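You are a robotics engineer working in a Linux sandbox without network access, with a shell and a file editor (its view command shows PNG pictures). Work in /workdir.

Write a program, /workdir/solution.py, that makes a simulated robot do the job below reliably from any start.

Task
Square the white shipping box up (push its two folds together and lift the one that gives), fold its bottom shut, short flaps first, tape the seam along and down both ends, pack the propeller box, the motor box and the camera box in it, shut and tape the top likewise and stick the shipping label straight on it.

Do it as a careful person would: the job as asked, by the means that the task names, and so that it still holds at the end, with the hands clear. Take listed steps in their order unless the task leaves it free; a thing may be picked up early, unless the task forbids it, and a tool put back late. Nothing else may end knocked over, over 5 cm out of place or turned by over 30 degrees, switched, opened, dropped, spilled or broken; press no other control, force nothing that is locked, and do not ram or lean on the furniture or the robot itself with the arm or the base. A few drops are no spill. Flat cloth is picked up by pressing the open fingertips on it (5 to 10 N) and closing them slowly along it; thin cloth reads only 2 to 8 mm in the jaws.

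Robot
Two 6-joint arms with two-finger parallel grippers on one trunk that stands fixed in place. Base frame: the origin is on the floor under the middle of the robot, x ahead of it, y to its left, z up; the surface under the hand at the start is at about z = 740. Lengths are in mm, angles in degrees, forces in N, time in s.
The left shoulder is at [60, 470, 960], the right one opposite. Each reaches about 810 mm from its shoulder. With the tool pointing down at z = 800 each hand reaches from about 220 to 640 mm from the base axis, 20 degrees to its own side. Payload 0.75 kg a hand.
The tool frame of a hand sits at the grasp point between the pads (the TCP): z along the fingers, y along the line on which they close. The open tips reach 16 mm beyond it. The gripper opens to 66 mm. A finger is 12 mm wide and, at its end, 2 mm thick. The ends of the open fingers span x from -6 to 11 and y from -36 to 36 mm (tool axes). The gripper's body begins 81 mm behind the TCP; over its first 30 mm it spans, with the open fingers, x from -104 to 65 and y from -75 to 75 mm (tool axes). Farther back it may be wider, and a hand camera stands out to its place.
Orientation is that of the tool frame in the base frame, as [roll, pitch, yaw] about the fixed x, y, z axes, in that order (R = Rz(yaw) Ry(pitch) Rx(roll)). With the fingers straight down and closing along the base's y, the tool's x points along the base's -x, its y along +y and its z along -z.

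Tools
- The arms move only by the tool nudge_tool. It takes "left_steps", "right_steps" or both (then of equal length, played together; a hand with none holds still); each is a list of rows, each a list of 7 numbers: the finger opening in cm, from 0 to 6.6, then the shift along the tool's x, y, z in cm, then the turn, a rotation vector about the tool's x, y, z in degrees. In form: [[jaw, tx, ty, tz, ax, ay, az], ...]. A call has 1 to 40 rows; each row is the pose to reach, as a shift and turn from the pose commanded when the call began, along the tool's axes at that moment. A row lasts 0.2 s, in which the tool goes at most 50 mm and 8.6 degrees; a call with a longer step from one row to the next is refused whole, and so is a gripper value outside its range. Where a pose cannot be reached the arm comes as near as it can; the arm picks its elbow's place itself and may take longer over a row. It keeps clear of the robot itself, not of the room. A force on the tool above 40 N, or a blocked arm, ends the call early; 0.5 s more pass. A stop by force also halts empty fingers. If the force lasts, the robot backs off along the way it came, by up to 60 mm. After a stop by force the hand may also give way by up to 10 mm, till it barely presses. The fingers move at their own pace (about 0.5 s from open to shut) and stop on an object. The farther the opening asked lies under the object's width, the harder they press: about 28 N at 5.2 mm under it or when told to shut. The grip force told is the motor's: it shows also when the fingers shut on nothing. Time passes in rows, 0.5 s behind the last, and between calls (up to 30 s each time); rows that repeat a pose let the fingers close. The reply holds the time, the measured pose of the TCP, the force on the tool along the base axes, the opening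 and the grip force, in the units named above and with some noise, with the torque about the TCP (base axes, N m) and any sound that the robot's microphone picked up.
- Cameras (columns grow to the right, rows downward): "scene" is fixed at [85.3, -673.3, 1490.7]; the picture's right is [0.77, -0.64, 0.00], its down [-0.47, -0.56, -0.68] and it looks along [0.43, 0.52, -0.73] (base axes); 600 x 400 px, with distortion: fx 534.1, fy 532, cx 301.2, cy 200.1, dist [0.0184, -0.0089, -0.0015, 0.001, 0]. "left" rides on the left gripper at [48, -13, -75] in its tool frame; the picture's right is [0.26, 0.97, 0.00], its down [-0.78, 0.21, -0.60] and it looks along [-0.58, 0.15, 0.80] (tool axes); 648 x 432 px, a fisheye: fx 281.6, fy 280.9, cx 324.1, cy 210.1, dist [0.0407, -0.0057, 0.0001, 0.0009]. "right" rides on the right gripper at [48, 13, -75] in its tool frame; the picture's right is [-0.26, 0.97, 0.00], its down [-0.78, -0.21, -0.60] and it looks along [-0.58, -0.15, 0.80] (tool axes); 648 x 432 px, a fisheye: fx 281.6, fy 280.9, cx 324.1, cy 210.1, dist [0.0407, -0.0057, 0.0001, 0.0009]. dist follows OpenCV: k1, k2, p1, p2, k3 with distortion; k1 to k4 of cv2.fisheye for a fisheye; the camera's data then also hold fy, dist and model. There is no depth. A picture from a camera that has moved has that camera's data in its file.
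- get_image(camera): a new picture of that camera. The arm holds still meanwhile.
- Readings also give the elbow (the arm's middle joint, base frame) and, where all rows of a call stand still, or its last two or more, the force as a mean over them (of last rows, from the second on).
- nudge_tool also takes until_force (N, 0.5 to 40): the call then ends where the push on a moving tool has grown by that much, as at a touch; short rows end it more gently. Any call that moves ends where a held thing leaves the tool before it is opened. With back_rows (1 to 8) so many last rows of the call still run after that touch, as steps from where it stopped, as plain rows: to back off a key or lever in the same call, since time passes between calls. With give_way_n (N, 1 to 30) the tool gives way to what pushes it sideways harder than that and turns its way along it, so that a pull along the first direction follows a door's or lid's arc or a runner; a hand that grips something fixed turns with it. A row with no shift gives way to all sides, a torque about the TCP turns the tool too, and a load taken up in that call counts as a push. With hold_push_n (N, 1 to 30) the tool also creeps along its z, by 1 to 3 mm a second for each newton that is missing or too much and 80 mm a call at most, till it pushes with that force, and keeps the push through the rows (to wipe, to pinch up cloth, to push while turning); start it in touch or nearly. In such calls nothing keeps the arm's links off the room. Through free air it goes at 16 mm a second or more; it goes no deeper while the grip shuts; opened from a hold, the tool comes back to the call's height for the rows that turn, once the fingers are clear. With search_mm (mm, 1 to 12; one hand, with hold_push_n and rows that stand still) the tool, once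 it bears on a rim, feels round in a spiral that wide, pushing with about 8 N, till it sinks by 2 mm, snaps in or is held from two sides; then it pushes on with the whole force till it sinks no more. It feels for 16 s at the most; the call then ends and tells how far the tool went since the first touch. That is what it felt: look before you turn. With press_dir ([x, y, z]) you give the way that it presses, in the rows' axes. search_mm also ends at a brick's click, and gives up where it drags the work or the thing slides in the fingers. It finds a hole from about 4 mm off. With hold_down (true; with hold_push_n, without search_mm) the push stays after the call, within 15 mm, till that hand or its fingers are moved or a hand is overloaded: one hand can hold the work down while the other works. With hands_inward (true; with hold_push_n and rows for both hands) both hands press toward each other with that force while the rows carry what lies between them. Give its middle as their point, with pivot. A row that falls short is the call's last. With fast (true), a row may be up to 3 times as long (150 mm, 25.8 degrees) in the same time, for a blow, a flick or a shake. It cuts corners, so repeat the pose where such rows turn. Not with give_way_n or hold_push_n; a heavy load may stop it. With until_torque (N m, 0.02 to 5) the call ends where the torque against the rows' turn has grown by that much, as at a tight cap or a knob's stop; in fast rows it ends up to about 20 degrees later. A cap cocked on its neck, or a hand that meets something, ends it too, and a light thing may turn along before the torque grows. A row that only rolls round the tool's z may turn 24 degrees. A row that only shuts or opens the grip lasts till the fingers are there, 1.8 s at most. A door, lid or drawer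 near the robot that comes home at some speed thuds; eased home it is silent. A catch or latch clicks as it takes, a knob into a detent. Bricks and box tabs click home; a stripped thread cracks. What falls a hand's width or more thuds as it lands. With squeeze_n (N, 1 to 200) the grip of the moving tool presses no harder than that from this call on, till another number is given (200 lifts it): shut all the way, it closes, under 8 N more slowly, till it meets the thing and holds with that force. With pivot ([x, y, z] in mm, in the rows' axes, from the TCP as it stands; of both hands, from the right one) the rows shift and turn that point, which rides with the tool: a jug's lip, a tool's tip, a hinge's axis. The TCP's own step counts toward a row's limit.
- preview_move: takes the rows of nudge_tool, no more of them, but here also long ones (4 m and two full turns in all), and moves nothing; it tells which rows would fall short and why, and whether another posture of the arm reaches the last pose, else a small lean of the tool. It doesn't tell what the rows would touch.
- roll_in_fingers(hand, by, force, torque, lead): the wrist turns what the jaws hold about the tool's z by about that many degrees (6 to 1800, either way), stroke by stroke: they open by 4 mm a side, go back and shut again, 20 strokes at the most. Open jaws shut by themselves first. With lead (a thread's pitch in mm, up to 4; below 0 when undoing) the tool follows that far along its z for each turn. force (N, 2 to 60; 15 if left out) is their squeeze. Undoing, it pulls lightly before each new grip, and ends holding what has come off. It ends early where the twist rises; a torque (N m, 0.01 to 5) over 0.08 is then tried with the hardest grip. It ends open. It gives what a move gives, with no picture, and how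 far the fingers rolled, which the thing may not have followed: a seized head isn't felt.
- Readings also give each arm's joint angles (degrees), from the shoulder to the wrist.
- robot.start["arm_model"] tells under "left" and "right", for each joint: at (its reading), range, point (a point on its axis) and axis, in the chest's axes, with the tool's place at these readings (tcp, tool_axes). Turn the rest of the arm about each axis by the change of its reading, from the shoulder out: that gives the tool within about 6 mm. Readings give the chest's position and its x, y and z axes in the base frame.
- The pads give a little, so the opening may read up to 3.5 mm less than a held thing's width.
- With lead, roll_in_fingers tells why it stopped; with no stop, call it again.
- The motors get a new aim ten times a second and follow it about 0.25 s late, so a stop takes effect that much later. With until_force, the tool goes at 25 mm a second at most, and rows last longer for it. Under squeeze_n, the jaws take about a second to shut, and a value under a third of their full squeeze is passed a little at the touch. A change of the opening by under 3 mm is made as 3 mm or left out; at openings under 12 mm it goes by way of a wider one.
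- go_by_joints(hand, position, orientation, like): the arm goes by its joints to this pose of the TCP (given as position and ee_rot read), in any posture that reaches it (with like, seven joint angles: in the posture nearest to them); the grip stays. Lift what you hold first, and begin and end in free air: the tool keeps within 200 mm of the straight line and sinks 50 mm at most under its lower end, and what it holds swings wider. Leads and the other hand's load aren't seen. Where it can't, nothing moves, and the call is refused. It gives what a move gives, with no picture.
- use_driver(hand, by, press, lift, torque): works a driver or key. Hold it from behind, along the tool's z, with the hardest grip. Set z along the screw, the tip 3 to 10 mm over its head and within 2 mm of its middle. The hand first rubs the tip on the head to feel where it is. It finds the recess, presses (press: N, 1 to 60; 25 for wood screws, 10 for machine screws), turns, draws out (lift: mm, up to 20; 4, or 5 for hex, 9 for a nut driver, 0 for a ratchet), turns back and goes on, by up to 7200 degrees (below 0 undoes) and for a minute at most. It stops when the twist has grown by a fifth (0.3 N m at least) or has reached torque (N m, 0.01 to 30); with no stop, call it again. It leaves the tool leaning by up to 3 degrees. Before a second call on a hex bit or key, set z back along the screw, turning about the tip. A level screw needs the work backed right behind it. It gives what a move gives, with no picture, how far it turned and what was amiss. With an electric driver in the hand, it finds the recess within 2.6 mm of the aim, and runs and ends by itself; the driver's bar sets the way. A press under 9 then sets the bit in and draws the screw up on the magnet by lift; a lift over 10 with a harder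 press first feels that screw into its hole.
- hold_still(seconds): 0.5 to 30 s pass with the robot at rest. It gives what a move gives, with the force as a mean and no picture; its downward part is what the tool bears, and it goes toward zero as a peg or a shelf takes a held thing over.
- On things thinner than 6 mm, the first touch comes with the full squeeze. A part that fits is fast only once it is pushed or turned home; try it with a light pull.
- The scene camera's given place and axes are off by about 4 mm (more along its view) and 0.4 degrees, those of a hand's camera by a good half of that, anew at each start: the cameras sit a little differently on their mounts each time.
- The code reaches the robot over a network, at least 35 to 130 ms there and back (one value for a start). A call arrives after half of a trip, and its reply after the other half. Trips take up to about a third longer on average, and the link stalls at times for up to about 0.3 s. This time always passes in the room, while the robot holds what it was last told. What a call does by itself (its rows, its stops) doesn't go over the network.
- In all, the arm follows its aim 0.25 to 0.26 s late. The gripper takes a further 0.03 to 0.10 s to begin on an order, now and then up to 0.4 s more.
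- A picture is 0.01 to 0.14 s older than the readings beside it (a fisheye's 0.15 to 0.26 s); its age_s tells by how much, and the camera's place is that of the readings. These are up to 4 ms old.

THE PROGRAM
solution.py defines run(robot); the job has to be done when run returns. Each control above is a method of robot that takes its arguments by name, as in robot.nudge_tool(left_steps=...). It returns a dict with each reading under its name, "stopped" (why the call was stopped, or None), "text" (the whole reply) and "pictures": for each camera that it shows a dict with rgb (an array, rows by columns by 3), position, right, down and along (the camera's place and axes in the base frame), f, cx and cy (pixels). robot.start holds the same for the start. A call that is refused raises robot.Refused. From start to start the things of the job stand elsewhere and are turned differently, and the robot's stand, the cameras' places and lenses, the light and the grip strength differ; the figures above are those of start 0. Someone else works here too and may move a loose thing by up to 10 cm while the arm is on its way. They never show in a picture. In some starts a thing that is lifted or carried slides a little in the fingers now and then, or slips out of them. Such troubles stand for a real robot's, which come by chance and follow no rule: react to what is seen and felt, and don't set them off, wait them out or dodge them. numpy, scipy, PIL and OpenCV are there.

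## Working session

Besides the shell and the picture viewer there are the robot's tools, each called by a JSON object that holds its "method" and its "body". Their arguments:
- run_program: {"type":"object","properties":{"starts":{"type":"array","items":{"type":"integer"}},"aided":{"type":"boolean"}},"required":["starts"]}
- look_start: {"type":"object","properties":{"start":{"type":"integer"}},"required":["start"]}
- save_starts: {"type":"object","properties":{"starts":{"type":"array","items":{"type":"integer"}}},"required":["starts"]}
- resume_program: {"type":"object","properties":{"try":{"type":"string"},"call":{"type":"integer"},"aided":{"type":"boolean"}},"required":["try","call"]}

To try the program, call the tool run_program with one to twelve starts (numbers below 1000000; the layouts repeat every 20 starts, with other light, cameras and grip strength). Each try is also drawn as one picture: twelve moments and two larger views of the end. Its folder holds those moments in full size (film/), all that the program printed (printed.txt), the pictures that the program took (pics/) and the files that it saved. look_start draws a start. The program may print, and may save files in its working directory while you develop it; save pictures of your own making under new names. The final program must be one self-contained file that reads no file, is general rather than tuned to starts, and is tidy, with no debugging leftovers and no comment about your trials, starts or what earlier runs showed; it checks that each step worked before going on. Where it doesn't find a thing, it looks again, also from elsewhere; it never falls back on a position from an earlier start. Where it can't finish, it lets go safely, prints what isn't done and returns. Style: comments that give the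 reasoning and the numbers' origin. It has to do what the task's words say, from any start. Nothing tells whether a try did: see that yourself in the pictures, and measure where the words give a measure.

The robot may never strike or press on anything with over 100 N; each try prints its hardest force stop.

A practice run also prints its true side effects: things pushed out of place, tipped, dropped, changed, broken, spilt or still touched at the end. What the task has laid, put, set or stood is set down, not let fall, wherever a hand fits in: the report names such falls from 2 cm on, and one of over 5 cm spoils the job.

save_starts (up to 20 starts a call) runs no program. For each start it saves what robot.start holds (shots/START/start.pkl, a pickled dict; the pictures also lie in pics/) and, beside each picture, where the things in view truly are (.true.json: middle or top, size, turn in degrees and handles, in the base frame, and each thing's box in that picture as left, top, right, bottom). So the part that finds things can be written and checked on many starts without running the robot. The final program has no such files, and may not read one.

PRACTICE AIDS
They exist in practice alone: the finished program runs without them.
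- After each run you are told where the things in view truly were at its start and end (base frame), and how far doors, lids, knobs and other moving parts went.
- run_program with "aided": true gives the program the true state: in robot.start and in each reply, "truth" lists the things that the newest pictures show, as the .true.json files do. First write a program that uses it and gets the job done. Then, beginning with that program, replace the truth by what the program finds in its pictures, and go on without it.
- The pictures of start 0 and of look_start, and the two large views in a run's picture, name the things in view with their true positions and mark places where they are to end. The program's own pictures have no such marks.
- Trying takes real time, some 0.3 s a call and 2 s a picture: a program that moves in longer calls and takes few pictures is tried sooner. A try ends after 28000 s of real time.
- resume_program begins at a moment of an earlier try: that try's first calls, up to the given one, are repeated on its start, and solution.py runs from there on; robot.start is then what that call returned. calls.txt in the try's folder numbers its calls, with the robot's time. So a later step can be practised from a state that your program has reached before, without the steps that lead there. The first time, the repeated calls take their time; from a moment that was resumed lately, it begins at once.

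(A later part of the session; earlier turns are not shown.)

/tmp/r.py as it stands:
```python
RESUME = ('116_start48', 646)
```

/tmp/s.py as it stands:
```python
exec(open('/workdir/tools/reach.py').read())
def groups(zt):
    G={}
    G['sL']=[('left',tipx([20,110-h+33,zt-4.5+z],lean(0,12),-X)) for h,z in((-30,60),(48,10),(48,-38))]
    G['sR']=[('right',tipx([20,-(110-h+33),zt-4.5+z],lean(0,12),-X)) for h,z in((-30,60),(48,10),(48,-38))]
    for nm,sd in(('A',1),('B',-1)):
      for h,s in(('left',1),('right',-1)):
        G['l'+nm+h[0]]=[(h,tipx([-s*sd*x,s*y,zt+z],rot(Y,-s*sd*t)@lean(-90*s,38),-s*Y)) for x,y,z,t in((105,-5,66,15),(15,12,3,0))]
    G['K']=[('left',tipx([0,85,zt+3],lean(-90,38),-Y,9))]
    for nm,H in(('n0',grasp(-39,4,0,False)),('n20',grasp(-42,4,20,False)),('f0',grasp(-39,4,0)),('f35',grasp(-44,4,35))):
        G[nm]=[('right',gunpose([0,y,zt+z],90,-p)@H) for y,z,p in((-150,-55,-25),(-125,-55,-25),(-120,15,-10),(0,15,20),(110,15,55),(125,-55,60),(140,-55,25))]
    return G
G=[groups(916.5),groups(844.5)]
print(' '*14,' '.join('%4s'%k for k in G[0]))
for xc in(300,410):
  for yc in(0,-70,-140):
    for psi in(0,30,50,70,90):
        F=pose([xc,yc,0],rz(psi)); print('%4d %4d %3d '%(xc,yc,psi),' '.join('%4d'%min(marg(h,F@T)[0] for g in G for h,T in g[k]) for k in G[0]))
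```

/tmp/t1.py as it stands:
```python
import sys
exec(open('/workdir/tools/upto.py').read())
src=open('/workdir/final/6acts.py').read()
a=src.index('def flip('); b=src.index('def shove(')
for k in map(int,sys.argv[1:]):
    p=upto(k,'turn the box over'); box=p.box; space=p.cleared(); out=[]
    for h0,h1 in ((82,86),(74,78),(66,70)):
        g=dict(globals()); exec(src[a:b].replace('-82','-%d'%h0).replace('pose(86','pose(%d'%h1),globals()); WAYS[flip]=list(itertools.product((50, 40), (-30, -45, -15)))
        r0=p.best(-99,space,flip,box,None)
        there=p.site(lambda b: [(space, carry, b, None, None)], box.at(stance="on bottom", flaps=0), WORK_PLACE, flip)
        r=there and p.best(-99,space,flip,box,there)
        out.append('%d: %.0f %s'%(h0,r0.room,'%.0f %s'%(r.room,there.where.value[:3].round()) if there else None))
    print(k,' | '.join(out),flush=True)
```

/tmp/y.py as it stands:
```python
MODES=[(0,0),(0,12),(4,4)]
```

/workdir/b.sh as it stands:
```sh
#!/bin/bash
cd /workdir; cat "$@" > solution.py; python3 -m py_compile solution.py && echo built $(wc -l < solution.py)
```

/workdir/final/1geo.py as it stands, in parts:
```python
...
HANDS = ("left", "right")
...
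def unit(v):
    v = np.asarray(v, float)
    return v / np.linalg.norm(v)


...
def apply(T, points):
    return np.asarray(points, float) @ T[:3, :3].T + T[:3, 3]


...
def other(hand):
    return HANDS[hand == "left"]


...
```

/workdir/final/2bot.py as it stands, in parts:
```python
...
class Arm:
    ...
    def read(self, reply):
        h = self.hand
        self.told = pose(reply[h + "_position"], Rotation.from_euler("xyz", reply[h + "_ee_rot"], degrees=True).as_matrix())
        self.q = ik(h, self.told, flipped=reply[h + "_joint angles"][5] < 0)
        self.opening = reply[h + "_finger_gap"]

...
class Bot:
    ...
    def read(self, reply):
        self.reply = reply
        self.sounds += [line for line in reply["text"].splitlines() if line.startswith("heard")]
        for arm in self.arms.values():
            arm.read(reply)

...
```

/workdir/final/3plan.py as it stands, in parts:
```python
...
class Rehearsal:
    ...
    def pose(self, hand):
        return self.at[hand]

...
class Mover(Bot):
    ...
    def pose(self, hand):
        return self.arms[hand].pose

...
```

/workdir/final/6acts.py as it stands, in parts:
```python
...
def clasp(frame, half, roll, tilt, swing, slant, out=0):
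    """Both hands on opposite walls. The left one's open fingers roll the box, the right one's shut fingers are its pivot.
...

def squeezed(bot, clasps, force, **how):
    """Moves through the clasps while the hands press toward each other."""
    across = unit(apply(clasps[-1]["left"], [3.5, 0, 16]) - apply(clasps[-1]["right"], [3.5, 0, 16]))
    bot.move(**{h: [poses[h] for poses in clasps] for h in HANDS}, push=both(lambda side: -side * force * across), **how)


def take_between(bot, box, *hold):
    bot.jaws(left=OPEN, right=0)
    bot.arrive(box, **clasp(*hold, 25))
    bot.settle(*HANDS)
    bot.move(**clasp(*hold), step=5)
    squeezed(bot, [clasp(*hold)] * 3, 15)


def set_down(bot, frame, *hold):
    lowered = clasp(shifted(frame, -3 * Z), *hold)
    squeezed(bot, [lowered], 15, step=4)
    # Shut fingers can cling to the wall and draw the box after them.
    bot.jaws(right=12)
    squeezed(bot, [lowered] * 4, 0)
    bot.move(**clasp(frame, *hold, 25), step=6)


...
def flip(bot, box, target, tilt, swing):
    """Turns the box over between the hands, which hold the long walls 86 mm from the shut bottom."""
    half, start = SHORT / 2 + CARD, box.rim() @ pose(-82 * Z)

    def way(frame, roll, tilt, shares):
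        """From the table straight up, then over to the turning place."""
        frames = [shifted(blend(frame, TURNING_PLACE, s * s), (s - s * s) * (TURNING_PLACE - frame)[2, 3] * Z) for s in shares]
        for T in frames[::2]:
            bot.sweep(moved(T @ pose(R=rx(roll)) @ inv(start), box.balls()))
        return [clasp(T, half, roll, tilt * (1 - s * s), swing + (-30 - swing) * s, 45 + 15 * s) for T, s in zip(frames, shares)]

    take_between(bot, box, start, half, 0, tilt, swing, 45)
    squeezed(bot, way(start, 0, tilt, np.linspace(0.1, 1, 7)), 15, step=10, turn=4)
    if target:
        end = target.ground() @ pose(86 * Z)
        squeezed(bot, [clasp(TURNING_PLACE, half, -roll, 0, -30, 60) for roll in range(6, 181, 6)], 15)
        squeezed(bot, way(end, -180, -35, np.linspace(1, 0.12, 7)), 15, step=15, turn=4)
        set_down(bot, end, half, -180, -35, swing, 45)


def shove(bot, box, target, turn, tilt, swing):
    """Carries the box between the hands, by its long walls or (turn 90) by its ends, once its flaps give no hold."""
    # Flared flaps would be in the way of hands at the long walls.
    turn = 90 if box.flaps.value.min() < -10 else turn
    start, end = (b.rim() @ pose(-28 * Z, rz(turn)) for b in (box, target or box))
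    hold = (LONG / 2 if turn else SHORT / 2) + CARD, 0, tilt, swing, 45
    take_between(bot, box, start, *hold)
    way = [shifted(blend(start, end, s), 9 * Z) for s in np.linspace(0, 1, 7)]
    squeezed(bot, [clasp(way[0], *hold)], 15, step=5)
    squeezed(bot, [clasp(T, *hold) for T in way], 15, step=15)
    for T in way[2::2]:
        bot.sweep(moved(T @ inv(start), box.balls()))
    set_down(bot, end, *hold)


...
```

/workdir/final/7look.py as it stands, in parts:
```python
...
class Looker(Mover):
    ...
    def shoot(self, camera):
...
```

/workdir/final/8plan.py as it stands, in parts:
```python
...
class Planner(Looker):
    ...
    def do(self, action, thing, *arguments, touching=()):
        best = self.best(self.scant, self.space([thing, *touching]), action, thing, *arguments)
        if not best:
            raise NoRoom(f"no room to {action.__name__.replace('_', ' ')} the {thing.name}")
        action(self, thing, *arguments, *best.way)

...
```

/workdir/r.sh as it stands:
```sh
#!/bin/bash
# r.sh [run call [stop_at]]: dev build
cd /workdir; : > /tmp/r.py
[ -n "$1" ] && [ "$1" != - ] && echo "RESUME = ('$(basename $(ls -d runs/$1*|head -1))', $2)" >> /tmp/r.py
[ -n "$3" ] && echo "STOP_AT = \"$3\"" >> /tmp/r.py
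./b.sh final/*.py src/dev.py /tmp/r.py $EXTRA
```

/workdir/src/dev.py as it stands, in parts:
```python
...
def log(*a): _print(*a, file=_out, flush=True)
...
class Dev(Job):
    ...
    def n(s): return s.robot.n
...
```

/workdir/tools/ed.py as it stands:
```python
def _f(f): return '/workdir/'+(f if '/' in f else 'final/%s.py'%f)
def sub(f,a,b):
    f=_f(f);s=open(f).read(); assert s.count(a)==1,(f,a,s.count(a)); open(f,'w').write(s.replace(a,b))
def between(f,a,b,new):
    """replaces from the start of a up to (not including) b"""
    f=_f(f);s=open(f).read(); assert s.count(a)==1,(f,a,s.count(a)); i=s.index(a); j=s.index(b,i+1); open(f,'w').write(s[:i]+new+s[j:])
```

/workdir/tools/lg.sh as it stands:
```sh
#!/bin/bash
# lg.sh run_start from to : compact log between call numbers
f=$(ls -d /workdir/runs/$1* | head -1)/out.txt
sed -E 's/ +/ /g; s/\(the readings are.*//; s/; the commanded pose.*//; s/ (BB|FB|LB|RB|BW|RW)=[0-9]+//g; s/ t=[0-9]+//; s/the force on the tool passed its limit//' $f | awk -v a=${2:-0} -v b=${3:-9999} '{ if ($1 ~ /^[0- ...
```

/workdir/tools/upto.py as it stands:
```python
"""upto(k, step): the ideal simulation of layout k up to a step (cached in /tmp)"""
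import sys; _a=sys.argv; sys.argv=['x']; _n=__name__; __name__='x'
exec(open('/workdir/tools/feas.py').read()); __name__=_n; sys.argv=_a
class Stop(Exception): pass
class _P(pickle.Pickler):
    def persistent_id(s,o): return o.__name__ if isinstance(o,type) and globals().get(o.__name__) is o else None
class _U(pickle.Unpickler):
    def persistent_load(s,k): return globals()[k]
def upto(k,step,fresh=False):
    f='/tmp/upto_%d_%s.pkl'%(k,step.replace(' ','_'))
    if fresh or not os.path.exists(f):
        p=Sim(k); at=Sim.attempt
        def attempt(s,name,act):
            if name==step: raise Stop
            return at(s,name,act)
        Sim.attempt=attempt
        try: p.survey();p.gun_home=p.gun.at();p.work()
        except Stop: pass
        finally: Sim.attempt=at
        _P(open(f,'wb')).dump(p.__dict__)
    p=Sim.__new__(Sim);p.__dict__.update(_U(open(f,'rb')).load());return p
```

```bash
cd /workdir; cat tools/feas.py; cat final/7look.py
```

```text
import sys,pickle,time,glob,os
for f in sorted(glob.glob('/workdir/final/[1-9]*.py')): exec(compile(open(f).read(),f,'exec'))
np.set_printoptions(suppress=True,linewidth=200,precision=0)
L=pickle.load(open('/workdir/v/layouts.pkl','rb'))
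class R0: start=pickle.load(open('/workdir/shots/10/start.pkl','rb'))
exec(open('/workdir/tools/why.py').read())
VERB=os.environ.get('V')
share=lambda shots,points,colour,outward=None: 0 if outward is None else 1
class Sim(Job):
    """ideal robot, no vision"""
    def __init__(p,k):
        super().__init__(R0);p.k=k;l=L[k];p.log=[]
        p.things=p.wares+[p.box,p.gun,p.label,p.feeder,p.leaflet]
        for t in p.things: t.where.expect(l['label' if t is p.feeder else t.name])
        for h in HANDS: p.arms[h].errors.expect(l['err'][h]);p.arms[h].goal=p.arms[h].pose
        p.mat=l['mat'];p.fixed=[block([500, y, TABLE], [1000, 1000, 80]) for y in (p.mat[:, 0, 1].min() - 570, p.mat[:, 0, 1].max() + 570)]
    def take_over(p,*h): pass
    def survey(p): p.travel(**REST)
    def follow(p,rows,push=None,wait=1):
        for h,R in rows.items(): a=p.arms[h];a.q=R[-1];a.goal=a.pose;a.opening=max(a.jaw,a.held.width if a.held else 0)
    def settle(p,*a,**k): pass
    def grip(p,**o):
        p.jaws(**o)
        for h in o: p.arms[h].opening=p.arms[h].jaw_sent=o[h]
    def shoot(p,c): pass
    def heard(p,s): return True
    def look(p,thing,*g):
        if g: thing.become(g[0])
        p.views([thing.frame()[:3,3]]*2)
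    def arrive(p,thing,**poses): p.travel(**poses)
    def hold(p,hand,thing,grasp):
        if not thing.holder: thing.taken_by(p.arms[hand],inv(grasp));p.arms[hand].opening=thing.width
        return inv(thing.in_hand)
    def park(p,ware,swept,box):
        a=ware.where.value.copy();t=time.time();r=super().park(ware,swept,box)
        if r or time.time()-t>0.3:
            p.log.append(('park:' if r else 'NOPARK:')+ware.name[0])
            if VERB: print('   park',ware.name,r,a,ware.where.value,'%.0fs'%(time.time()-t))
        return r
    def do(p,action,thing,*args,touching=()):
        b=p.best(-200,p.space([thing,*touching]),action,thing,*args)
        p.log.append('%s:%.0f'%(action.__name__[:5],min(b.room,99)) if b.room<FAIR or action in (slide,shove,carry) else '.')
        if action is pick and thing in p.wares: p.log[-1]+='[%s%.0f%s]'%(args[0][0],np.degrees(np.arccos(-args[1][2,2]))*np.sign(1),'/%d'%args[2] if args[2] else '') if args[0]=='right' or args[2] or -args[1][2,2]<0.9 else ''
        if VERB and (b.room<AMPLE or VERB=='2'): print('  ',b.way,thing.where.value,*[a.where.value for a in args if isinstance(a,Box)],end=' ');why(p,p.space([thing,*touching]),action,thing,*args,*b.way,top=2)
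        super().do(action,thing,*args,touching=touching)
    def note_if_packed(p,ware,shots): ware.packed=True;p.things.remove(ware);return True
    def note_if_taped(p): p.taped.add(p.box.stance)
    def attempt(p,name,act):
        if name==os.environ.get('STOP'): raise GiveUp('')
        super().attempt(name,act)
    def recover(p):
        if p.scant<-10: raise GiveUp('hindered')
if __name__=='__main__':
    for k in [int(a) for a in sys.argv[1:]] or L:
        p=Sim(k);t=time.time()
        try: p.survey();p.gun_home=p.gun.at();p.work()
        except GiveUp: pass
        print(k,'%.0fs'%(time.time()-t),' '.join(p.log),flush=True)


# ---------------------------------------------------------------------------------------------------------------
# Looking

# Joint angles from which the hand cameras see the whole mat. They are spread over the postures that the job needs,
# so that each joint's zero error shows, and they keep 100 mm above the table.
SURVEY = {
    "left": [(-16, 21, 112, -89, 81, -38), (-21, 12, 104, -67, 60, -105), (-54, 38, 56, -2, 91, -95), (-67, 38, 65, 17, 87, 7),
             (-39, 43, 50, -41, 91, 40), (-84, 55, 46, 63, 96, 125), (-90, 25, 86, 65, 40, 146), (-91, 8, 116, 69, 64, 90),
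             (-54, -6, 131, -18, 19, 87)],
    "right": [(-24, -22, 135, 34, 90, -54), (-23, -17, 144, 62, 49, 104), (-5, 16, 114, 60, 84, 70), (60, 48, 41, 5, 80, 136),
              (61, 10, 109, -10, 34, 12), (68, -26, 152, -66, 36, -10), (45, 34, 74, -9, 111, -49), (70, 50, 52, -45, 113, -135),
              (97, 22, 104, -67, 78, -118)]}
OVERVIEW = {"left": [pose([300, 300, 1040], ry(200)), pose([370, 130, 1050], ry(180))],
            "right": [pose([360, -500, 1040], ry(195)), pose([370, -200, 1060], ry(180))]}
# Until they are found: where things may lie on the table, and where the leaflet may stand at the nearest.
UNSEEN_THINGS = [block([500, 0, 780], [700, 1600, 100]), block([547, -150, 871], [10, 1260, 282], ry(20)), block([800, -150, 870], [410, 1260, 280])]
# A thing counts as seen if the pictures have edges along this share of its outline; chance gives less than half of it.
# With the second share, no better fit is sought.
SEEN, SURE = 0.4, 0.6


class Looker(Mover):
    """Adds the cameras, and with them the knowledge of where the things are."""

    def __init__(self, robot):
        super().__init__(robot)
        self.mounts = {h: inv(arm.told) @ told_pose(robot.start["pictures"][h]) for h, arm in self.arms.items()}
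        # How far each camera sits off its given place.
        self.seats = {"scene": Unknown([4, 4, 6, 0.4, 0.4, 0.4]), **{h: Unknown([2, 2, 3.5, 0.25, 0.25, 0.25]) for h in HANDS}}
        self.wares = [Ware("propeller box", (140, 44, 30), YELLOW, (0, -40, 180, 10, 38)),
                      Ware("motor box", (52, 52, 40), RED, (41, 24, 0, 3, 0)),
                      Ware("camera box", (70, 48, 34), BLUE, (-32, 24, 180, 3, 8))]
        self.box, self.gun, self.label = Box(), Gun(), Label("label")
        self.feeder, self.leaflet = Feeder("label feeder"), Leaflet("leaflet")
        self.mat = self.doubted = None

    def shoot(self, camera):
        picture = self.robot.get_image(camera=camera)["pictures"][camera]
        T, seat, arm = told_pose(picture), self.seats[camera], self.arms.get(camera)
        if arm:
            q = arm.q = ik(camera, T @ inv(self.mounts[camera]))
        # The other arm cannot hide what a hand holds from that hand's camera.
        balls = np.vstack([true_balls(a, a.q, a.opening) for a in ([arm] if arm and arm.held else self.arms.values())])
        if arm:
            return Shot(picture, lambda: arm.pose_at(q) @ self.mounts[camera] @ nudged(seat.value), [arm.errors, seat], balls)
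        return Shot(picture, lambda: T @ nudged(seat.value), [seat], balls)

    def others(self, thing):
        return [t for t in self.things if t is not thing]

    def tour(self):
        """Pictures of the whole mat, from all those survey postures that are free."""
        shots = []
        self.travel(**REST)
        for h in HANDS:
            for T in OVERVIEW[h] + [fk(h, q) for q in SURVEY[h]]:
                if not self.things or self.rehearse(self.space(), 20, lambda bot: bot.travel(**{h: T})).room > 20:
                    self.travel(**{h: T})
                    shots.append(self.shoot(h))
            self.travel(**{h: REST[h]})
        return shots + [self.shoot("scene")]

    def survey(self):
        """Finds all things, and from them the errors of the arms and the cameras."""
        self.fixed, shots = UNSEEN_THINGS, []
        errors = [arm.errors for arm in self.arms.values()] + list(self.seats.values())
        things = [*self.wares, self.box, self.gun, self.label]
        for _ in range(2):
            shots += self.tour()
            rough_fit(shots, self.wares, errors)
            # The boxes, which both hands see, correct the arms so far that the rest can be found.
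            for group in (things[:4], things):
                for thing in [thing for thing in (*group, self.leaflet) if thing.met < SURE]:
                    twins = list(seek(shots, thing))
                    for twin in twins:
                        fit(shots, [twin])
                    thing.become(max(twins, key=lambda twin: twin.met))
                fit(shots, group, [self.leaflet], errors)
            missing = [thing.name for thing in things if thing.met < SEEN]
            if not missing:
                break
        else:
            raise GiveUp("cannot find the " + ", ".join(missing))
        fit(shots, [self.leaflet], things, reaches=WIDE)
        self.feeder.where.expect(self.label.where.value)
        self.things = [*things, self.feeder, self.leaflet]
        cells = np.stack(np.meshgrid(np.arange(100, 900, 10), np.arange(-800, 520, 10), TABLE), axis=3)[:, :, 0]
        kinds = np.array([shot.kind_at(shot.pixels(cells.reshape(-1, 3)).reshape(*cells.shape[:2], 2)) for shot in shots])
        green = (kinds == MAT).sum(axis=0) > 1 + 0.5 * (kinds != UNSEEN).sum(axis=0)
        green = cv2.morphologyEx(green.astype(np.uint8), cv2.MORPH_OPEN, np.ones((4, 4), np.uint8))
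        self.mat = cv2.convexHull(cells[green > 0][:, :2].astype(np.float32))
        # Other work, all of it low, lies a hand's width beyond both ends of the mat.
        self.fixed = [block([500, y, TABLE], [1000, 1000, 80]) for y in (self.mat[:, 0, 1].min() - 570, self.mat[:, 0, 1].max() + 570)]

    def inside_mat(self, points):
        """How far inside the mat's edge the outermost point is. The mat ends where the table does."""
        return min(cv2.pointPolygonTest(self.mat, (float(p[0]), float(p[1])), True) for p in points)

    def viewpoint(self, hand, target, azimuth):
        """A free pose from which the hand's camera looks past the fingers at the target, about toward `azimuth`."""
        space = self.space()
        for elevation, distance, swing, up in itertools.product((48, 60, 75), (430, 370, 310), (0, -20, 20, -45, 45), (1, -1)):
            sight = lean(azimuth + swing, 90 - elevation)
            T = pose(target - distance * sight, axes_zx(sight, np.cross(up * Z, sight)) @ rx(-7)) @ inv(self.mounts[hand])
            if self.rehearse(space, 25, lambda bot: bot.travel(**{hand: T})).room > 25:
                return T
        return REST[hand]

    def views(self, targets, azimuths=(-60, 105)):
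        """Pictures from all cameras; each hand looks at its target."""
        self.jaws(**{h: OPEN for h, arm in self.arms.items() if not arm.held})
        self.travel(**{h: self.viewpoint(h, *aim) for h, *aim in zip(HANDS, targets, azimuths)})
        return [self.shoot(camera) for camera in self.seats]

    def look(self, thing, *guesses):
        """Looks at a thing from both sides and takes the state that fits best. Gives the pictures.

        The guesses are copies of the thing, the likeliest first. Unless one fits well, they are sought all over the mat, at
        last from many more places.
        """
        guesses, others, found = guesses or thing.guesses(), self.others(thing), []
        thing.become(guesses[0])
        shots = self.views([thing.frame()[:3, 3]] * 2)
        # A thing that may have fallen over has many ways to fit by half, and none that fits as well as it did.
        for effort, enough in enumerate((SURE, SURE, 0.3) if thing.stances else (SURE, SEEN, SEEN)):
            shots += self.tour() if effort == 2 else []
            for guess in guesses:
                for twin in seek(shots, guess) if effort else [guess.at()]:
                    fit(shots, [twin], others, reaches=WIDE)
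                    found += [(twin, 10 * (guess is guesses[0]))] * int(twin.met > min(enough, SEEN))
            if any(twin.met > enough for twin, _ in found):
                best, _ = max(found, key=lambda pair: self.evidence(shots, pair[0], others) + pair[1])
                thing.become(best)
                return shots
        raise GiveUp(f"cannot find the {thing.name}")

    def evidence(self, shots, guess, others):
        """Sight lines through the guess count against it where they show the mat, and for it where only it could hide the mat."""
        count = 200 * guess.met
        for shot in shots:
            eye, kind, through = shot.frames()[0][:3, 3], shot.kind[2::4, 2::4].ravel(), shot.covered_by([guess])
            hiding = shot.sight[through & ~shot.covered_by(others) & (kind != MAT) & (kind != UNSEEN) & (shot.sight[:, 2] < 0)]
            count += sum(self.inside_mat([eye + line * (TABLE - eye[2]) / line[2]]) > 0 for line in hiding) - np.sum(through & (kind == MAT))
        return count

    def arrive(self, thing, **poses):
        self.travel(**poses)
        self.check(thing, *poses)

    def check(self, thing, *hands):
        """Checks that a thing is still there. A small thing's place is measured anew from close by."""
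        shots, guess = [self.shoot(camera) for camera in hands + ("scene",) * (thing is self.box)], thing.at()
        fit(shots, [guess], self.others(thing))
        far, turned = gap(guess.frame(), thing.frame())
        if thing is self.box:
            # Either sign alone misleads: the hands hide much of the outline, and card in the shade looks as green as the mat.
            suspect = (guess.met < 0.25 or far > 8 or turned > 4) and share(shots, thing.inner_points(), MAT) > 0.04
            # An alarm is followed by a better look. If that found the box in its place, the alarm is not raised again.
            if suspect and (self.doubted is None or (np.array(gap(self.doubted, thing.frame())) > [7, 3]).any()):
                self.doubted = thing.frame()
                raise Hindered("the shipping box seems to have been moved")
        elif guess.met < SEEN or far > 15:
            raise Hindered(f"the {thing.name} has been moved")
        else:
            thing.become(guess)

    def hold(self, hand, thing, grasp):
        """Checks that the hand holds the thing, and gives the grasp as the hand's camera shows it."""
        on_table = not thing.holder
        self.bear(hand, thing, grasp)
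        arm, shot = self.arms[hand], self.shoot(hand)
        if thing is self.label:
            # Its glue keeps it from sliding. It shows only its edge to this camera, but the feeder has to be bare.
            left_behind = thing.at()
            fit([shot], [left_behind])
            if left_behind.met > 0.6:
                thing.set_free()
                raise Hindered("the label is still on its feeder")
            return grasp
        for droop in (0, -12, 12, -24, 24):
            thing.slip.expect([0, 0, 0, 0, droop, 0])
            fit([shot], [thing], reaches=WIDE)
            if thing.met > 0.5:
                break
        # What seems to be a shift or turn that the jaws forbid is an error of the camera.
        thing.taken_by(arm, nudged(thing.slip.value * [1, 0, 1, 0, 1, 0] * (thing.met > 0.5)) @ thing.in_hand)
        # If it seems to be sunk into the table, the hand is higher than reckoned and has to set it down lower.
        thing.sunk = thing.height - thing.frame()[2, 3] if on_table else thing.sunk
        return inv(thing.in_hand)
```

```bash
cd /workdir; sed -i 's/^    def arrive(p,thing,\*\*poses): p.travel(\*\*poses)/    def check(p,*a): pass/' tools/feas.py; export OMP_NUM_THREADS=1; (python3 /tmp/t1.py 30 24 39 20 | grep "^[0-9]* 82" &  python3 /tmp/t1.py 28 31 33 23 | grep "^[0-9]* 82"; wait)
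```

```text
28 82: 21 18 [360. -45.  57.] | 74: 26 20 [360. -45.  57.] | 66: 24 17 [360. -45.  57.]
31 82: 32 28 [387. -45.  57.] | 74: 38 23 [387. -45.  57.] | 66: 36 20 [387. -45.  57.]
33 82: 32 28 [387. -45.  66.] | 74: 38 24 [387. -45.  66.] | 66: 36 18 [387. -45.  66.]
23 82: 16 16 [343. -91.  71.] | 74: 16 14 [335. -86.  71.] | 66: 16 8 [330. -98.  70.]
30 82: 21 16 [360. -45.  75.] | 74: 26 15 [335. -30.  75.] | 66: 24 19 [341. -43.  72.]
24 82: 16 14 [368. -64.  62.] | 74: 16 16 [365. -74.  67.] | 66: 16 13 [364. -78.  70.]
39 82: 14 14 [441. -45.  66.] | 74: 14 13 [441. -45.  66.] | 66: 13 13 [441. -45.  66.]
20 82: 20 14 [360. -18.  75.] | 74: 26 17 [342. -14.  73.] | 66: 24 14 [335. -36.  74.]
```

```bash
cd /workdir; python3 - <<'E'
exec(open('/workdir/tools/ed.py').read())
sub('6acts','''def squeezed(bot, clasps, force, **how):
    """Moves through the clasps while the hands press toward each other."""''','''def squeezed(bot, clasps, force=18, **how):
    """Moves through the clasps while the hands press toward each other. With friction, 18 N stays under the force stop."""''')
sub('6acts','squeezed(bot, [clasp(*hold)] * 3, 15)','squeezed(bot, [clasp(*hold)] * 3)')
sub('6acts','squeezed(bot, [lowered], 15, step=4)','squeezed(bot, [lowered], step=4)')
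sub('6acts','which hold the long walls 86 mm from the shut bottom."""','which hold the long walls at its centre of weight, 68 mm from the bottom."""')
sub('6acts','pose(-82 * Z)','pose(-64 * Z)')
sub('6acts','pose(86 * Z)','pose(68 * Z)')
sub('6acts','np.linspace(0.1, 1, 7)), 15, step=10','np.linspace(0.1, 1, 7)), step=10')
sub('6acts','for roll in range(6, 181, 6)], 15)','for roll in range(6, 181, 6)])')
sub('6acts','np.linspace(1, 0.12, 7)), 15, step=15','np.linspace(1, 0.12, 7)), step=15')
sub('6acts','[clasp(way[0], *hold)], 15, step=5','[clasp(way[0], *hold)], step=5')
sub('6acts','for T in way], 15, step=15','for T in way], step=15')
E
grep -n "STEP" runs/116_start50/out.txt | tail -5; EXTRA="" ./r.sh 116_start50 540
```

```text
64:STEP 570 bend the long top flaps out t=1027 cpu=85
71:STEP 575 bend the long top flaps out t=1031 cpu=86
78:STEP 580 bend the long top flaps out t=1034 cpu=87
85:STEP 585 bend the long top flaps out t=1038 cpu=88
92:STEP 590 bend the long top flaps out t=1041 cpu=89
built 2557
```

{"method": "resume_program", "body": {"try": "116_start50", "call": 540, "aided": true}}

```text
start 50: the program ran to its end; ended at 1121 s after 64 calls; force stops 0; side effects: parcel is still touched; picture: runs/123_start50/film.png
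truly, at the start (base frame, mm): white shipping box middle [383.0, -180.0, 742.0], turned -90.0 degrees; propeller box middle [393.0, 55.0, 755.0], turned -88.0 degrees; white shipping box inside top [338.0, -180.0, 818.0], turned -90.0 degrees; motor box middle [300.0, 5.0, 760.0], turned -86.0 degrees; camera box middle [284.0, 125.0, 757.0], turned -41.0 degrees; shipping label middle [515.0, 85.0, 815.0], turned -90.0 degrees; white shipping box back top flap middle [472.0, -330.0, 751.0], turned to 0.0 degrees (shut 90.0, open 0.0); white shipping box back wall middle [383.0, -330.0, 751.0], turned to 178.0 degrees (shut 90.0, open 0.0); white shipping box front top flap middle [472.0, -180.0, 742.0], turned to 0.0 degrees (shut 90.0, open 0.0); white shipping box left top flap middle [468.0, -145.0, 748.0], turned to 0.0 degrees (shut 90.0, open 0.0); white shipping box left wall middle [383.0, -145.0, 748.0], turned to 2.0 degrees (shut 90.0, open 0.0); white shipping box back bottom flap middle [294.0, -330.0, 751.0], turned to 0.0 degrees (shut 90.0, open 0.0); label feeder middle [541.0, 85.0, 777.0], turned -90.0 degrees; white shipping box front bottom flap middle [294.0, -180.0, 742.0], turned to 0.0 degrees (shut 90.0, open 0.0); white shipping box left bottom flap middle [298.0, -145.0, 748.0], turned to 0.0 degrees (shut 90.0, open 0.0); blue tape gun middle [419.0, -566.0, 769.0], turned 10.0 degrees
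truly, at the end (base frame, mm): white shipping box middle [217.0, -209.0, 848.0], turned 128.0 degrees; camera box middle [514.0, 244.0, 757.0], turned 45.0 degrees; shipping label middle [515.0, 85.0, 815.0], turned -90.0 degrees; white shipping box front top flap middle [255.0, -245.0, 920.0], turned to 5.7 degrees (shut 90.0, open 0.0); white shipping box left top flap middle [364.0, -266.0, 850.0], turned to 1.0 degrees (shut 90.0, open 0.0); nose camera middle [282.0, 480.0, 750.0], turned -90.0 degrees; green clip-in battery middle [380.0, 447.0, 754.0], turned -90.0 degrees; white shipping box right top flap middle [263.0, -135.0, 948.0], turned to 56.9 degrees (shut 90.0, open 0.0); purple flight controller middle [280.0, 550.0, 745.0], turned -90.0 degrees; white shipping box back top flap middle [368.0, -146.0, 917.0], turned to 0.3 degrees (shut 90.0, open 0.0); white shipping box left wall middle [330.0, -229.0, 781.0], turned to 87.4 degrees (shut 90.0, open 0.0); top plate middle [383.0, 540.0, 747.0], turned -90.0 degrees; white shipping box front bottom flap middle [226.0, -163.0, 806.0], turned to 90.2 degrees (shut 90.0, open 0.0); white shipping box right wall middle [219.0, -86.0, 913.0], turned to 87.4 degrees (shut 90.0, open 0.0); blue tape gun middle [432.0, -694.0, 769.0], turned 10.0 degrees; white shipping box back wall middle [332.0, -107.0, 846.0], turned to 92.6 degrees (shut 90.0, open 0.0)
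truly, parts that move: white shipping box back top flap turns from 90 (shut) to 0 (open) degrees: 0 at the start, 0 to 1.9 on the way, 0.3 at the end; white shipping box back wall turns from 90 (shut) to 0 (open) degrees: 178 at the start, 92.5 to 178 on the way, 92.6 at the end; white shipping box front top flap turns from 90 (shut) to 0 (open) degrees: 0 at the start, 0 to 6.5 on the way, 5.7 at the end; white shipping box left top flap turns from 90 (shut) to 0 (open) degrees: 0 at the start, 0 to 2.6 on the way, 1 at the end; white shipping box left wall turns from 90 (shut) to 0 (open) degrees: 2 at the start, 2 to 87.5 on the way, 87.4 at the end; white shipping box back bottom flap turns from 90 (shut) to 0 (open) degrees: 0 at the start, 0 to 90.3 on the way, 90.1 at the end; white shipping box front bottom flap turns from 90 (shut) to 0 (open) degrees: 0 at the start, 0 to 90.3 on the way, 90.2 at the end; white shipping box left bottom flap turns from 90 (shut) to 0 (open) degrees: 0 at the start, 0 to 91.5 on the way, 89.9 at the end
Giving up: cannot find the shipping box. Not done: bend the long top flaps out; pack the propeller box; pack t
```

```bash
cd /workdir; W=150 tools/lg.sh 123_start50
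```

```text
STEP 540 turn the box over cpu=1
 540 flip shippi room 16 (50, -30) [333. -45. 75. 87.6]
PRINT Giving up: cannot find the shipping box. Not done: bend the long top flaps out; pack the propeller box; pack the motor box; pack the camera box;
END 604 cpu=26
```

```bash
cd /workdir; cat > src/watch_flip.py <<'E'
# dev: plays the squeezed moves piecewise and logs the box
_sq = squeezed
def squeezed(bot, clasps, force=18, **how):
    if isinstance(bot, Rehearsal): return _sq(bot, clasps, force, **how)
    k = 1 if 3 < len(clasps) < 10 else 3
    for i in range(0, len(clasps), k):
        _sq(bot, clasps[i:i + k], force, **how); n = bot.n(); bot.shoot('scene'); tr = bot.robot.truth
        g = lambda k: np.array(tr['white shipping box' + k]['centre'], float) if tr.get('white shipping box' + k, {}).get('n', 0) == bot.n() else None
        tips = {h: apply(bot.arms[h].pose, [3.5, 0, 16]) for h in HANDS}; mid = (tips['left'] + tips['right']) / 2; ax = unit(tips['left'] - tips['right']); side = unit(np.cross(Z, ax)); up = np.cross(ax, side)
        out = ''
        for w, b in ((g(''), g(' front top flap')), (g(' back wall'), g(' back top flap'))):
            if w is not None and b is not None:
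                d = unit(b - w); e = np.cross(d, ax); h = 'left' if (w - mid) @ ax > 0 else 'right'; o = tips[h] - w
                out += ' roll %.0f %s tip along %.0f up %.0f' % (np.degrees(np.arctan2(d @ side, -d @ up)), h, o @ e, o @ d)
        log('    f', n, mid.round(), 'span %.0f' % np.linalg.norm(tips['left'] - tips['right']), 'F %.0f %.0f' % tuple(np.linalg.norm(bot.reply[h + '_force']) for h in HANDS), out)
def _once(s, outcomes, action, *a):
    s.do(action, s.box, *a); raise SystemExit
Dev.change_box = _once
E
EXTRA="src/watch_flip.py" ./r.sh 116_start50 540
```

```text
built 2575
```

{"method": "resume_program", "body": {"try": "116_start50", "call": 540, "aided": true}}

```text
start 50: the program ran to its end; ended at 1040 s after 73 calls; force stops 0; side effects: none; picture: runs/124_start50/film.png
truly, at the start (base frame, mm): white shipping box middle [383.0, -180.0, 742.0], turned -90.0 degrees; propeller box middle [393.0, 55.0, 755.0], turned -88.0 degrees; white shipping box inside top [338.0, -180.0, 818.0], turned -90.0 degrees; motor box middle [300.0, 5.0, 760.0], turned -86.0 degrees; camera box middle [284.0, 125.0, 757.0], turned -41.0 degrees; shipping label middle [515.0, 85.0, 815.0], turned -90.0 degrees; white shipping box back top flap middle [472.0, -330.0, 751.0], turned to 0.0 degrees (shut 90.0, open 0.0); white shipping box back wall middle [383.0, -330.0, 751.0], turned to 178.0 degrees (shut 90.0, open 0.0); white shipping box front top flap middle [472.0, -180.0, 742.0], turned to 0.0 degrees (shut 90.0, open 0.0); white shipping box left top flap middle [468.0, -145.0, 748.0], turned to 0.0 degrees (shut 90.0, open 0.0); white shipping box left wall middle [383.0, -145.0, 748.0], turned to 2.0 degrees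 (shut 90.0, open 0.0); white shipping box back bottom flap middle [294.0, -330.0, 751.0], turned to 0.0 degrees (shut 90.0, open 0.0); label feeder middle [541.0, 85.0, 777.0], turned -90.0 degrees; white shipping box front bottom flap middle [294.0, -180.0, 742.0], turned to 0.0 degrees (shut 90.0, open 0.0); white shipping box left bottom flap middle [298.0, -145.0, 748.0], turned to 0.0 degrees (shut 90.0, open 0.0); blue tape gun middle [419.0, -566.0, 769.0], turned 10.0 degrees
truly, at the end (base frame, mm): white shipping box middle [317.0, -113.0, 792.0], turned 165.0 degrees; propeller box middle [307.0, 283.0, 755.0], turned 1.0 degrees; motor box middle [432.0, 283.0, 760.0], turned 1.0 degrees; camera box middle [514.0, 244.0, 757.0], turned 45.0 degrees; shipping label middle [515.0, 85.0, 815.0], turned -90.0 degrees; white shipping box back wall middle [350.0, 37.0, 792.0], turned to 92.6 degrees (shut 90.0, open 0.0); white shipping box front top flap middle [317.0, -113.0, 881.0], turned to 0.7 degrees (shut 90.0, open 0.0); white shipping box back top flap middle [350.0, 37.0, 881.0], turned to 0.3 degrees (shut 90.0, open 0.0); white shipping box back bottom flap middle [340.0, 0.0, 742.0], turned to 90.0 degrees (shut 90.0, open 0.0); white shipping box front bottom flap middle [327.0, -76.0, 742.0], turned to 90.2 degrees (shut 90.0, open 0.0); white shipping box left bottom flap middle [404.0, -58.0, 746.0], turned to 89.9 degrees (shut 90.0, open 0.0); white shipping box left wall middle [442.0, -66.0, 792.0], turned to 87.4 degrees (shut 90.0, open 0.0); white shipping box right wall middle [225.0, -10.0, 792.0], turned to 87.4 degrees (shut 90.0, open 0.0); white shipping box left top flap middle [442.0, -66.0, 877.0], turned to 0.0 degrees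 (shut 90.0, open 0.0); white shipping box right top flap middle [225.0, -10.0, 877.0], turned to -0.0 degrees (shut 90.0, open 0.0); label feeder middle [541.0, 85.0, 777.0], turned -90.0 degrees
truly, parts that move: white shipping box back top flap turns from 90 (shut) to 0 (open) degrees: 0 at the start, 0 to 0.3 on the way, 0.3 at the end; white shipping box back wall turns from 90 (shut) to 0 (open) degrees: 178 at the start, 92.6 to 178 on the way, 92.6 at the end; white shipping box front top flap turns from 90 (shut) to 0 (open) degrees: 0 at the start, 0 to 0.8 on the way, 0.7 at the end; white shipping box left top flap turns from 90 (shut) to 0 (open) degrees: 0 at the start, 0 to 0 on the way, 0 at the end; white shipping box left wall turns from 90 (shut) to 0 (open) degrees: 2 at the start, 2 to 87.4 on the way, 87.4 at the end; white shipping box back bottom flap turns from 90 (shut) to 0 (open) degrees: 0 at the start, 0 to 90.3 on the way, 90 at the end; white shipping box front bottom flap turns from 90 (shut) to 0 (open) degrees: 0 at the start, 0 to 90.3 on the way, 90.2 at the end; white shipping box left bottom flap turns from 90 (shut) to 0 (open) degrees: 0 at the start, 0 to 91.5 on the way, 89.9 at the end
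```

```bash
cd /workdir; cat runs/124*/out.txt | cut -c1-150
```

```text
STEP 540 turn the box over t=0 cpu=1
  540 flip shippi room 16 (50, -30) [333.  -45.   75.   87.6]
    f 553 [357. -47. 852.] span 167 F 18 10  roll 0 right tip along 2 up 16 roll 0 left tip along -1 up 13
    f 555 [356. -47. 865.] span 167 F 16 9  roll -0 right tip along 1 up 16 roll -0 left tip along -4 up 11
    f 557 [352. -45. 886.] span 167 F 25 19  roll -2 right tip along 2 up 16 roll -1 left tip along -5 up 12
    f 559 [349. -39. 907.] span 166 F 28 20  roll -3 right tip along 1 up 16 roll -3 left tip along -5 up 12
    f 561 [343. -30. 928.] span 166 F 27 20  roll -4 right tip along 3 up 16 roll -4 left tip along -3 up 12
    f 563 [335. -19. 950.] span 165 F 27 19  roll -5 right tip along 2 up 16 roll -5 left tip along -4 up 13
    f 565 [326.  -5. 972.] span 163 F 25 25  roll -6 right tip along 2 up 16 roll -6 left tip along -5 up 13
    f 567 [316.  12. 994.] span 162 F 24 28  roll -6 right tip along 2 up 16 roll -6 left tip along -5 up 13
    f 569 [315.  13. 995.] span 162 F 19 16  roll -24 right tip along 0 up 16 roll -24 left tip along -5 up 13
    f 571 [316.  13. 994.] span 162 F 20 11  roll -41 right tip along -1 up 15 roll -41 left tip along -6 up 14
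    f 573 [315.  13. 994.] span 162 F 20 12  roll -60 right tip along -2 up 13 roll -60 left tip along -6 up 13
    f 575 [315.  13. 994.] span 162 F 20 11  roll -78 right tip along -3 up 12 roll -78 left tip along -7 up 13
    f 577 [314.  14. 995.] span 162 F 20 20  roll -96 right tip along -3 up 10 roll -96 left tip along -7 up 12
    f 579 [314.  14. 995.] span 162 F 20 12  roll -113 right tip along -2 up 8 roll -113 left tip along -7 up 12
    f 581 [314.  14. 995.] span 162 F 21 18  roll -131 right tip along -1 up 7 roll -131 left tip along -7 up 12
    f 583 [314.  13. 996.] span 162 F 22 22  roll -150 right tip along 0 up 6 roll -149 left tip along -7 up 11
    f 585 [314.  13. 995.] span 162 F 26 18  roll -168 right tip along 2 up 5 roll -167 left tip along -7 up 10
    f 587 [314.  13. 994.] span 162 F 27 12  roll 175 right tip along 4 up 6 roll 174 left tip along -6 up 10
    f 589 [314.  13. 995.] span 162 F 22 15  roll 175 right tip along 4 up 5 roll 175 left tip along -6 up 11
    f 591 [320.  -2. 967.] span 163 F 20 8  roll 174 right tip along 5 up 6 roll 174 left tip along -6 up 11
    f 593 [326. -16. 940.] span 164 F 21 7  roll 174 right tip along 6 up 7 roll 174 left tip along -5 up 10
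    f 595 [329. -26. 913.] span 164 F 20 14  roll 175 right tip along 7 up 6 roll 175 left tip along -4 up 8
    f 597 [333. -34. 885.] span 165 F 20 15  roll 177 right tip along 7 up 6 roll 177 left tip along -7 up 9
    f 599 [336. -40. 857.] span 165 F 19 17  roll 178 right tip along 7 up 6 roll 177 left tip along -8 up 9
    f 601 [336. -42. 830.] span 165 F 20 23  roll 179 right tip along 7 up 6 roll 179 left tip along -6 up 9
    f 603 [335. -45. 804.] span 165 F 24 25  roll 180 right tip along 8 up 7 roll -180 left tip along -5 up 9
    f 605 [337. -45. 803.] span 169 F 12 12  roll -180 right tip along 1 up 6 roll 180 left tip along -12 up 13
    f 607 [336. -45. 803.] span 169 F 10 7  roll -180 right tip along 1 up 6 roll -180 left tip along -12 up 14
    f 609 [336. -45. 804.] span 169 F 9 8  roll 180 right tip along 2 up 6 roll -180 left tip along -12 up 14
    f 611 [337. -45. 804.] span 169 F 10 12  roll -180 right tip along 1 up 6 roll 180 left tip along -12 up 15
END 613 t=1040 cpu=19
```

```bash
cd /workdir; cut -c1-150 runs/123_start50/calls.txt | sed -n '1,3p;548,566p'; ls runs/123_start50/film; ls runs/123_start50/pics | head -30 | tr '\n' ' '
```

```text
1 0.8 s go_by_joints
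2 1.6 s go_by_joints
3 5.1 s nudge_tool
548 987.4 s nudge_tool
549 988.3 s nudge_tool
550 989.2 s nudge_tool
551 990.0 s nudge_tool
552 991.8 s nudge_tool
553 993.3 s nudge_tool
554 998.3 s nudge_tool
555 1005.2 s nudge_tool
556 1009.6 s nudge_tool
557 1011.8 s nudge_tool
558 1013.5 s nudge_tool
559 1015.3 s nudge_tool
560 1022.6 s nudge_tool
561 1026.5 s nudge_tool
562 1028.1 s nudge_tool
563 1028.2 s get_image
564 1028.3 s get_image
565 1028.5 s get_image
566 1032.9 s nudge_tool
00_957s.png
01_957s.png
02_986s.png
03_986s.png
04_1028s.png
05_1028s.png
06_1086s.png
07_1086s.png
08_1115s.png
09_1115s.png
10_1121s.png
11_1121s.png
594_right.json 594_right.png 598_left.json 598_left.png 599_right.json 599_right.png 600_scene.json 600_scene.png 617_scene.json 617_scene.png 618_left.json 618_left.png 619_right.json 619_right.png 623_left.json 623_left.png 625_left.json 625_left.png 627_left.json 627_left.png 629_left.json 629_left.png 631_left.json 631_left.png 633_left.json 633_left.png 635_left.json 635_left.png 637_left.json 637_left.png 
```

View /workdir/runs/123_start50/film.png

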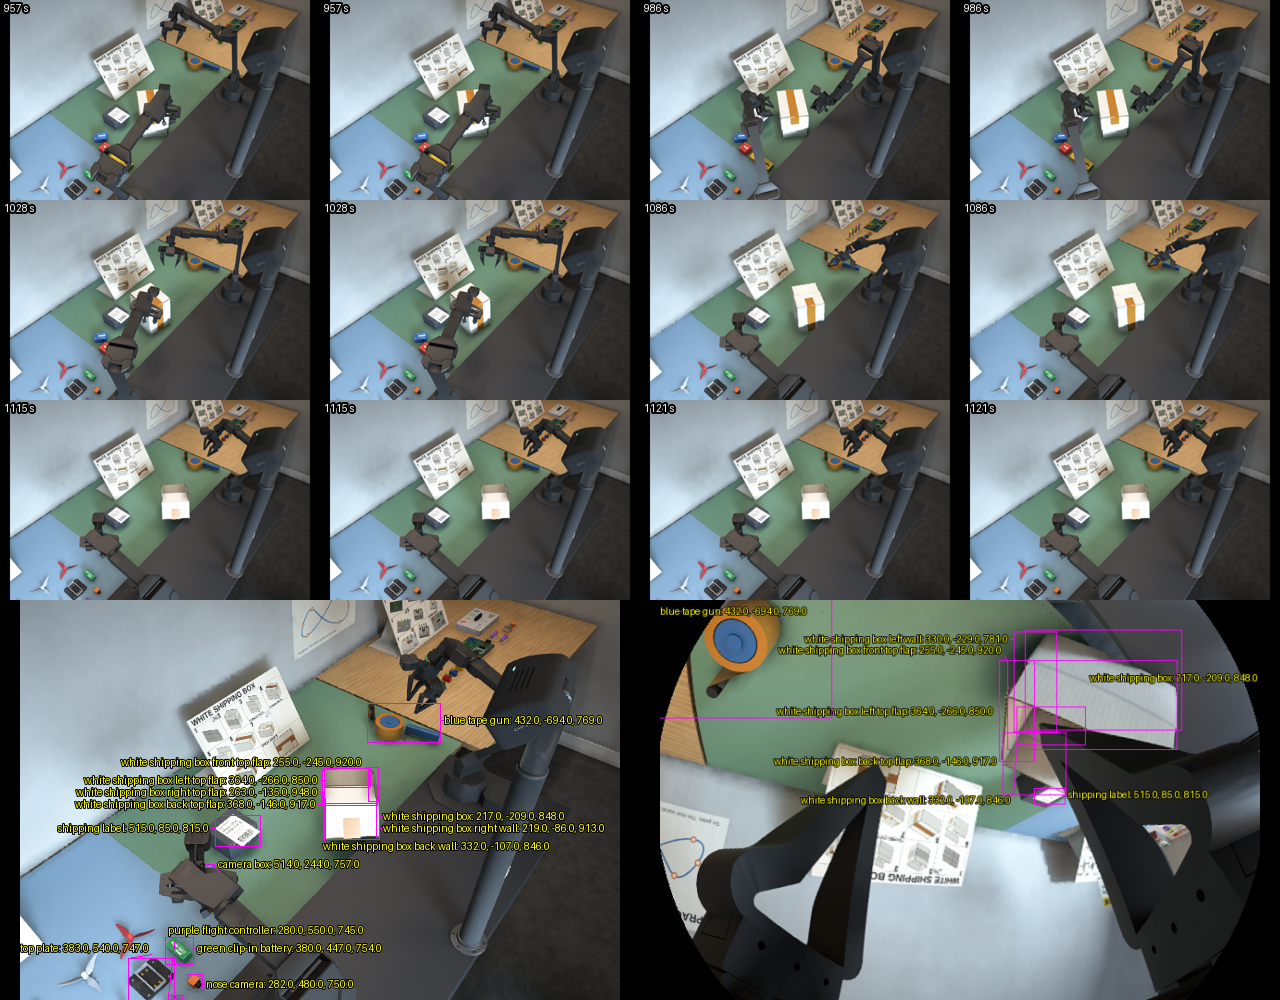

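```bash
cd /workdir; sed -i 's/    k = 1 if 3 < len(clasps) < 10 else 3/    k = PIECE(len(clasps))/' src/watch_flip.py; echo 'PIECE = lambda n: n' > /tmp/y.py; EXTRA="src/watch_flip.py /tmp/y.py" ./r.sh 116_start50 540
```

```text
built 2576
```

{"method": "resume_program", "body": {"try": "116_start50", "call": 540, "aided": true}}

```text
start 50: the program ran to its end; ended at 1015 s after 25 calls; force stops 0; side effects: none; picture: runs/125_start50/film.png
truly, at the start (base frame, mm): white shipping box middle [383.0, -180.0, 742.0], turned -90.0 degrees; propeller box middle [393.0, 55.0, 755.0], turned -88.0 degrees; white shipping box inside top [338.0, -180.0, 818.0], turned -90.0 degrees; motor box middle [300.0, 5.0, 760.0], turned -86.0 degrees; camera box middle [284.0, 125.0, 757.0], turned -41.0 degrees; shipping label middle [515.0, 85.0, 815.0], turned -90.0 degrees; white shipping box back top flap middle [472.0, -330.0, 751.0], turned to 0.0 degrees (shut 90.0, open 0.0); white shipping box back wall middle [383.0, -330.0, 751.0], turned to 178.0 degrees (shut 90.0, open 0.0); white shipping box front top flap middle [472.0, -180.0, 742.0], turned to 0.0 degrees (shut 90.0, open 0.0); white shipping box left top flap middle [468.0, -145.0, 748.0], turned to 0.0 degrees (shut 90.0, open 0.0); white shipping box left wall middle [383.0, -145.0, 748.0], turned to 2.0 degrees (shut 90.0, open 0.0); white shipping box back bottom flap middle [294.0, -330.0, 751.0], turned to 0.0 degrees (shut 90.0, open 0.0); label feeder middle [541.0, 85.0, 777.0], turned -90.0 degrees; white shipping box front bottom flap middle [294.0, -180.0, 742.0], turned to 0.0 degrees (shut 90.0, open 0.0); white shipping box left bottom flap middle [298.0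, -145.0, 748.0], turned to 0.0 degrees (shut 90.0, open 0.0); blue tape gun middle [419.0, -566.0, 769.0], turned 10.0 degrees
truly, at the end (base frame, mm): white shipping box middle [293.0, -108.0, 792.0], turned 165.0 degrees; propeller box middle [307.0, 283.0, 755.0], turned 1.0 degrees; motor box middle [432.0, 283.0, 760.0], turned 1.0 degrees; camera box middle [514.0, 244.0, 757.0], turned 45.0 degrees; shipping label middle [515.0, 85.0, 815.0], turned -90.0 degrees; white shipping box back wall middle [325.0, 42.0, 792.0], turned to 92.6 degrees (shut 90.0, open 0.0); white shipping box front top flap middle [293.0, -107.0, 881.0], turned to 0.8 degrees (shut 90.0, open 0.0); white shipping box back top flap middle [325.0, 42.0, 881.0], turned to 0.3 degrees (shut 90.0, open 0.0); white shipping box back bottom flap middle [316.0, 5.0, 742.0], turned to 90.2 degrees (shut 90.0, open 0.0); white shipping box front bottom flap middle [302.0, -71.0, 742.0], turned to 90.2 degrees (shut 90.0, open 0.0); white shipping box left wall middle [417.0, -61.0, 792.0], turned to 87.4 degrees (shut 90.0, open 0.0); white shipping box left bottom flap middle [380.0, -53.0, 746.0], turned to 89.9 degrees (shut 90.0, open 0.0); white shipping box left top flap middle [417.0, -61.0, 877.0], turned to 0.0 degrees (shut 90.0, open 0.0); white shipping box right wall middle [201.0, -4.0, 792.0], turned to 87.4 degrees (shut 90.0, open 0.0); label feeder middle [541.0, 85.0, 777.0], turned -90.0 degrees; white shipping box right top flap middle [201.0, -5.0, 877.0], turned to -0.0 degrees (shut 90.0, open 0.0)
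truly, parts that move: white shipping box back top flap turns from 90 (shut) to 0 (open) degrees: 0 at the start, 0 to 0.3 on the way, 0.3 at the end; white shipping box back wall turns from 90 (shut) to 0 (open) degrees: 178 at the start, 92.6 to 178 on the way, 92.6 at the end; white shipping box front top flap turns from 90 (shut) to 0 (open) degrees: 0 at the start, 0 to 0.8 on the way, 0.8 at the end; white shipping box left top flap turns from 90 (shut) to 0 (open) degrees: 0 at the start, 0 to 0 on the way, 0 at the end; white shipping box left wall turns from 90 (shut) to 0 (open) degrees: 2 at the start, 2 to 87.4 on the way, 87.4 at the end; white shipping box back bottom flap turns from 90 (shut) to 0 (open) degrees: 0 at the start, 0 to 90.3 on the way, 90.2 at the end; white shipping box front bottom flap turns from 90 (shut) to 0 (open) degrees: 0 at the start, 0 to 90.3 on the way, 90.2 at the end; white shipping box left bottom flap turns from 90 (shut) to 0 (open) degrees: 0 at the start, 0 to 91.5 on the way, 89.9 at the end
```

```bash
cd /workdir; cat runs/125*/out.txt | cut -c1-150
```

```text
STEP 540 turn the box over t=0 cpu=0
  540 flip shippi room 16 (50, -30) [333.  -45.   75.   87.6]
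    f 553 [356. -47. 850.] span 167 F 18 24  roll 0 right tip along 2 up 16 roll 0 left tip along -3 up 16
    f 555 [315.  12. 993.] span 162 F 23 23  roll -6 right tip along 3 up 17 roll -6 left tip along -5 up 13
    f 557 [313.  14. 994.] span 162 F 23 21  roll 174 right tip along 4 up 5 roll 174 left tip along -7 up 10
    f 559 [334. -44. 833.] span 165 F 22 24  roll 180 right tip along -18 up 39 roll 180 left tip along -32 up 44
    f 561 [333. -45. 806.] span 165 F 21 23  roll 180 right tip along -18 up 15 roll 180 left tip along -29 up 13
    f 563 [334. -45. 805.] span 169 F 9 12  roll 180 right tip along -23 up 13 roll 180 left tip along -31 up 13
END 565 t=1015 cpu=17
```

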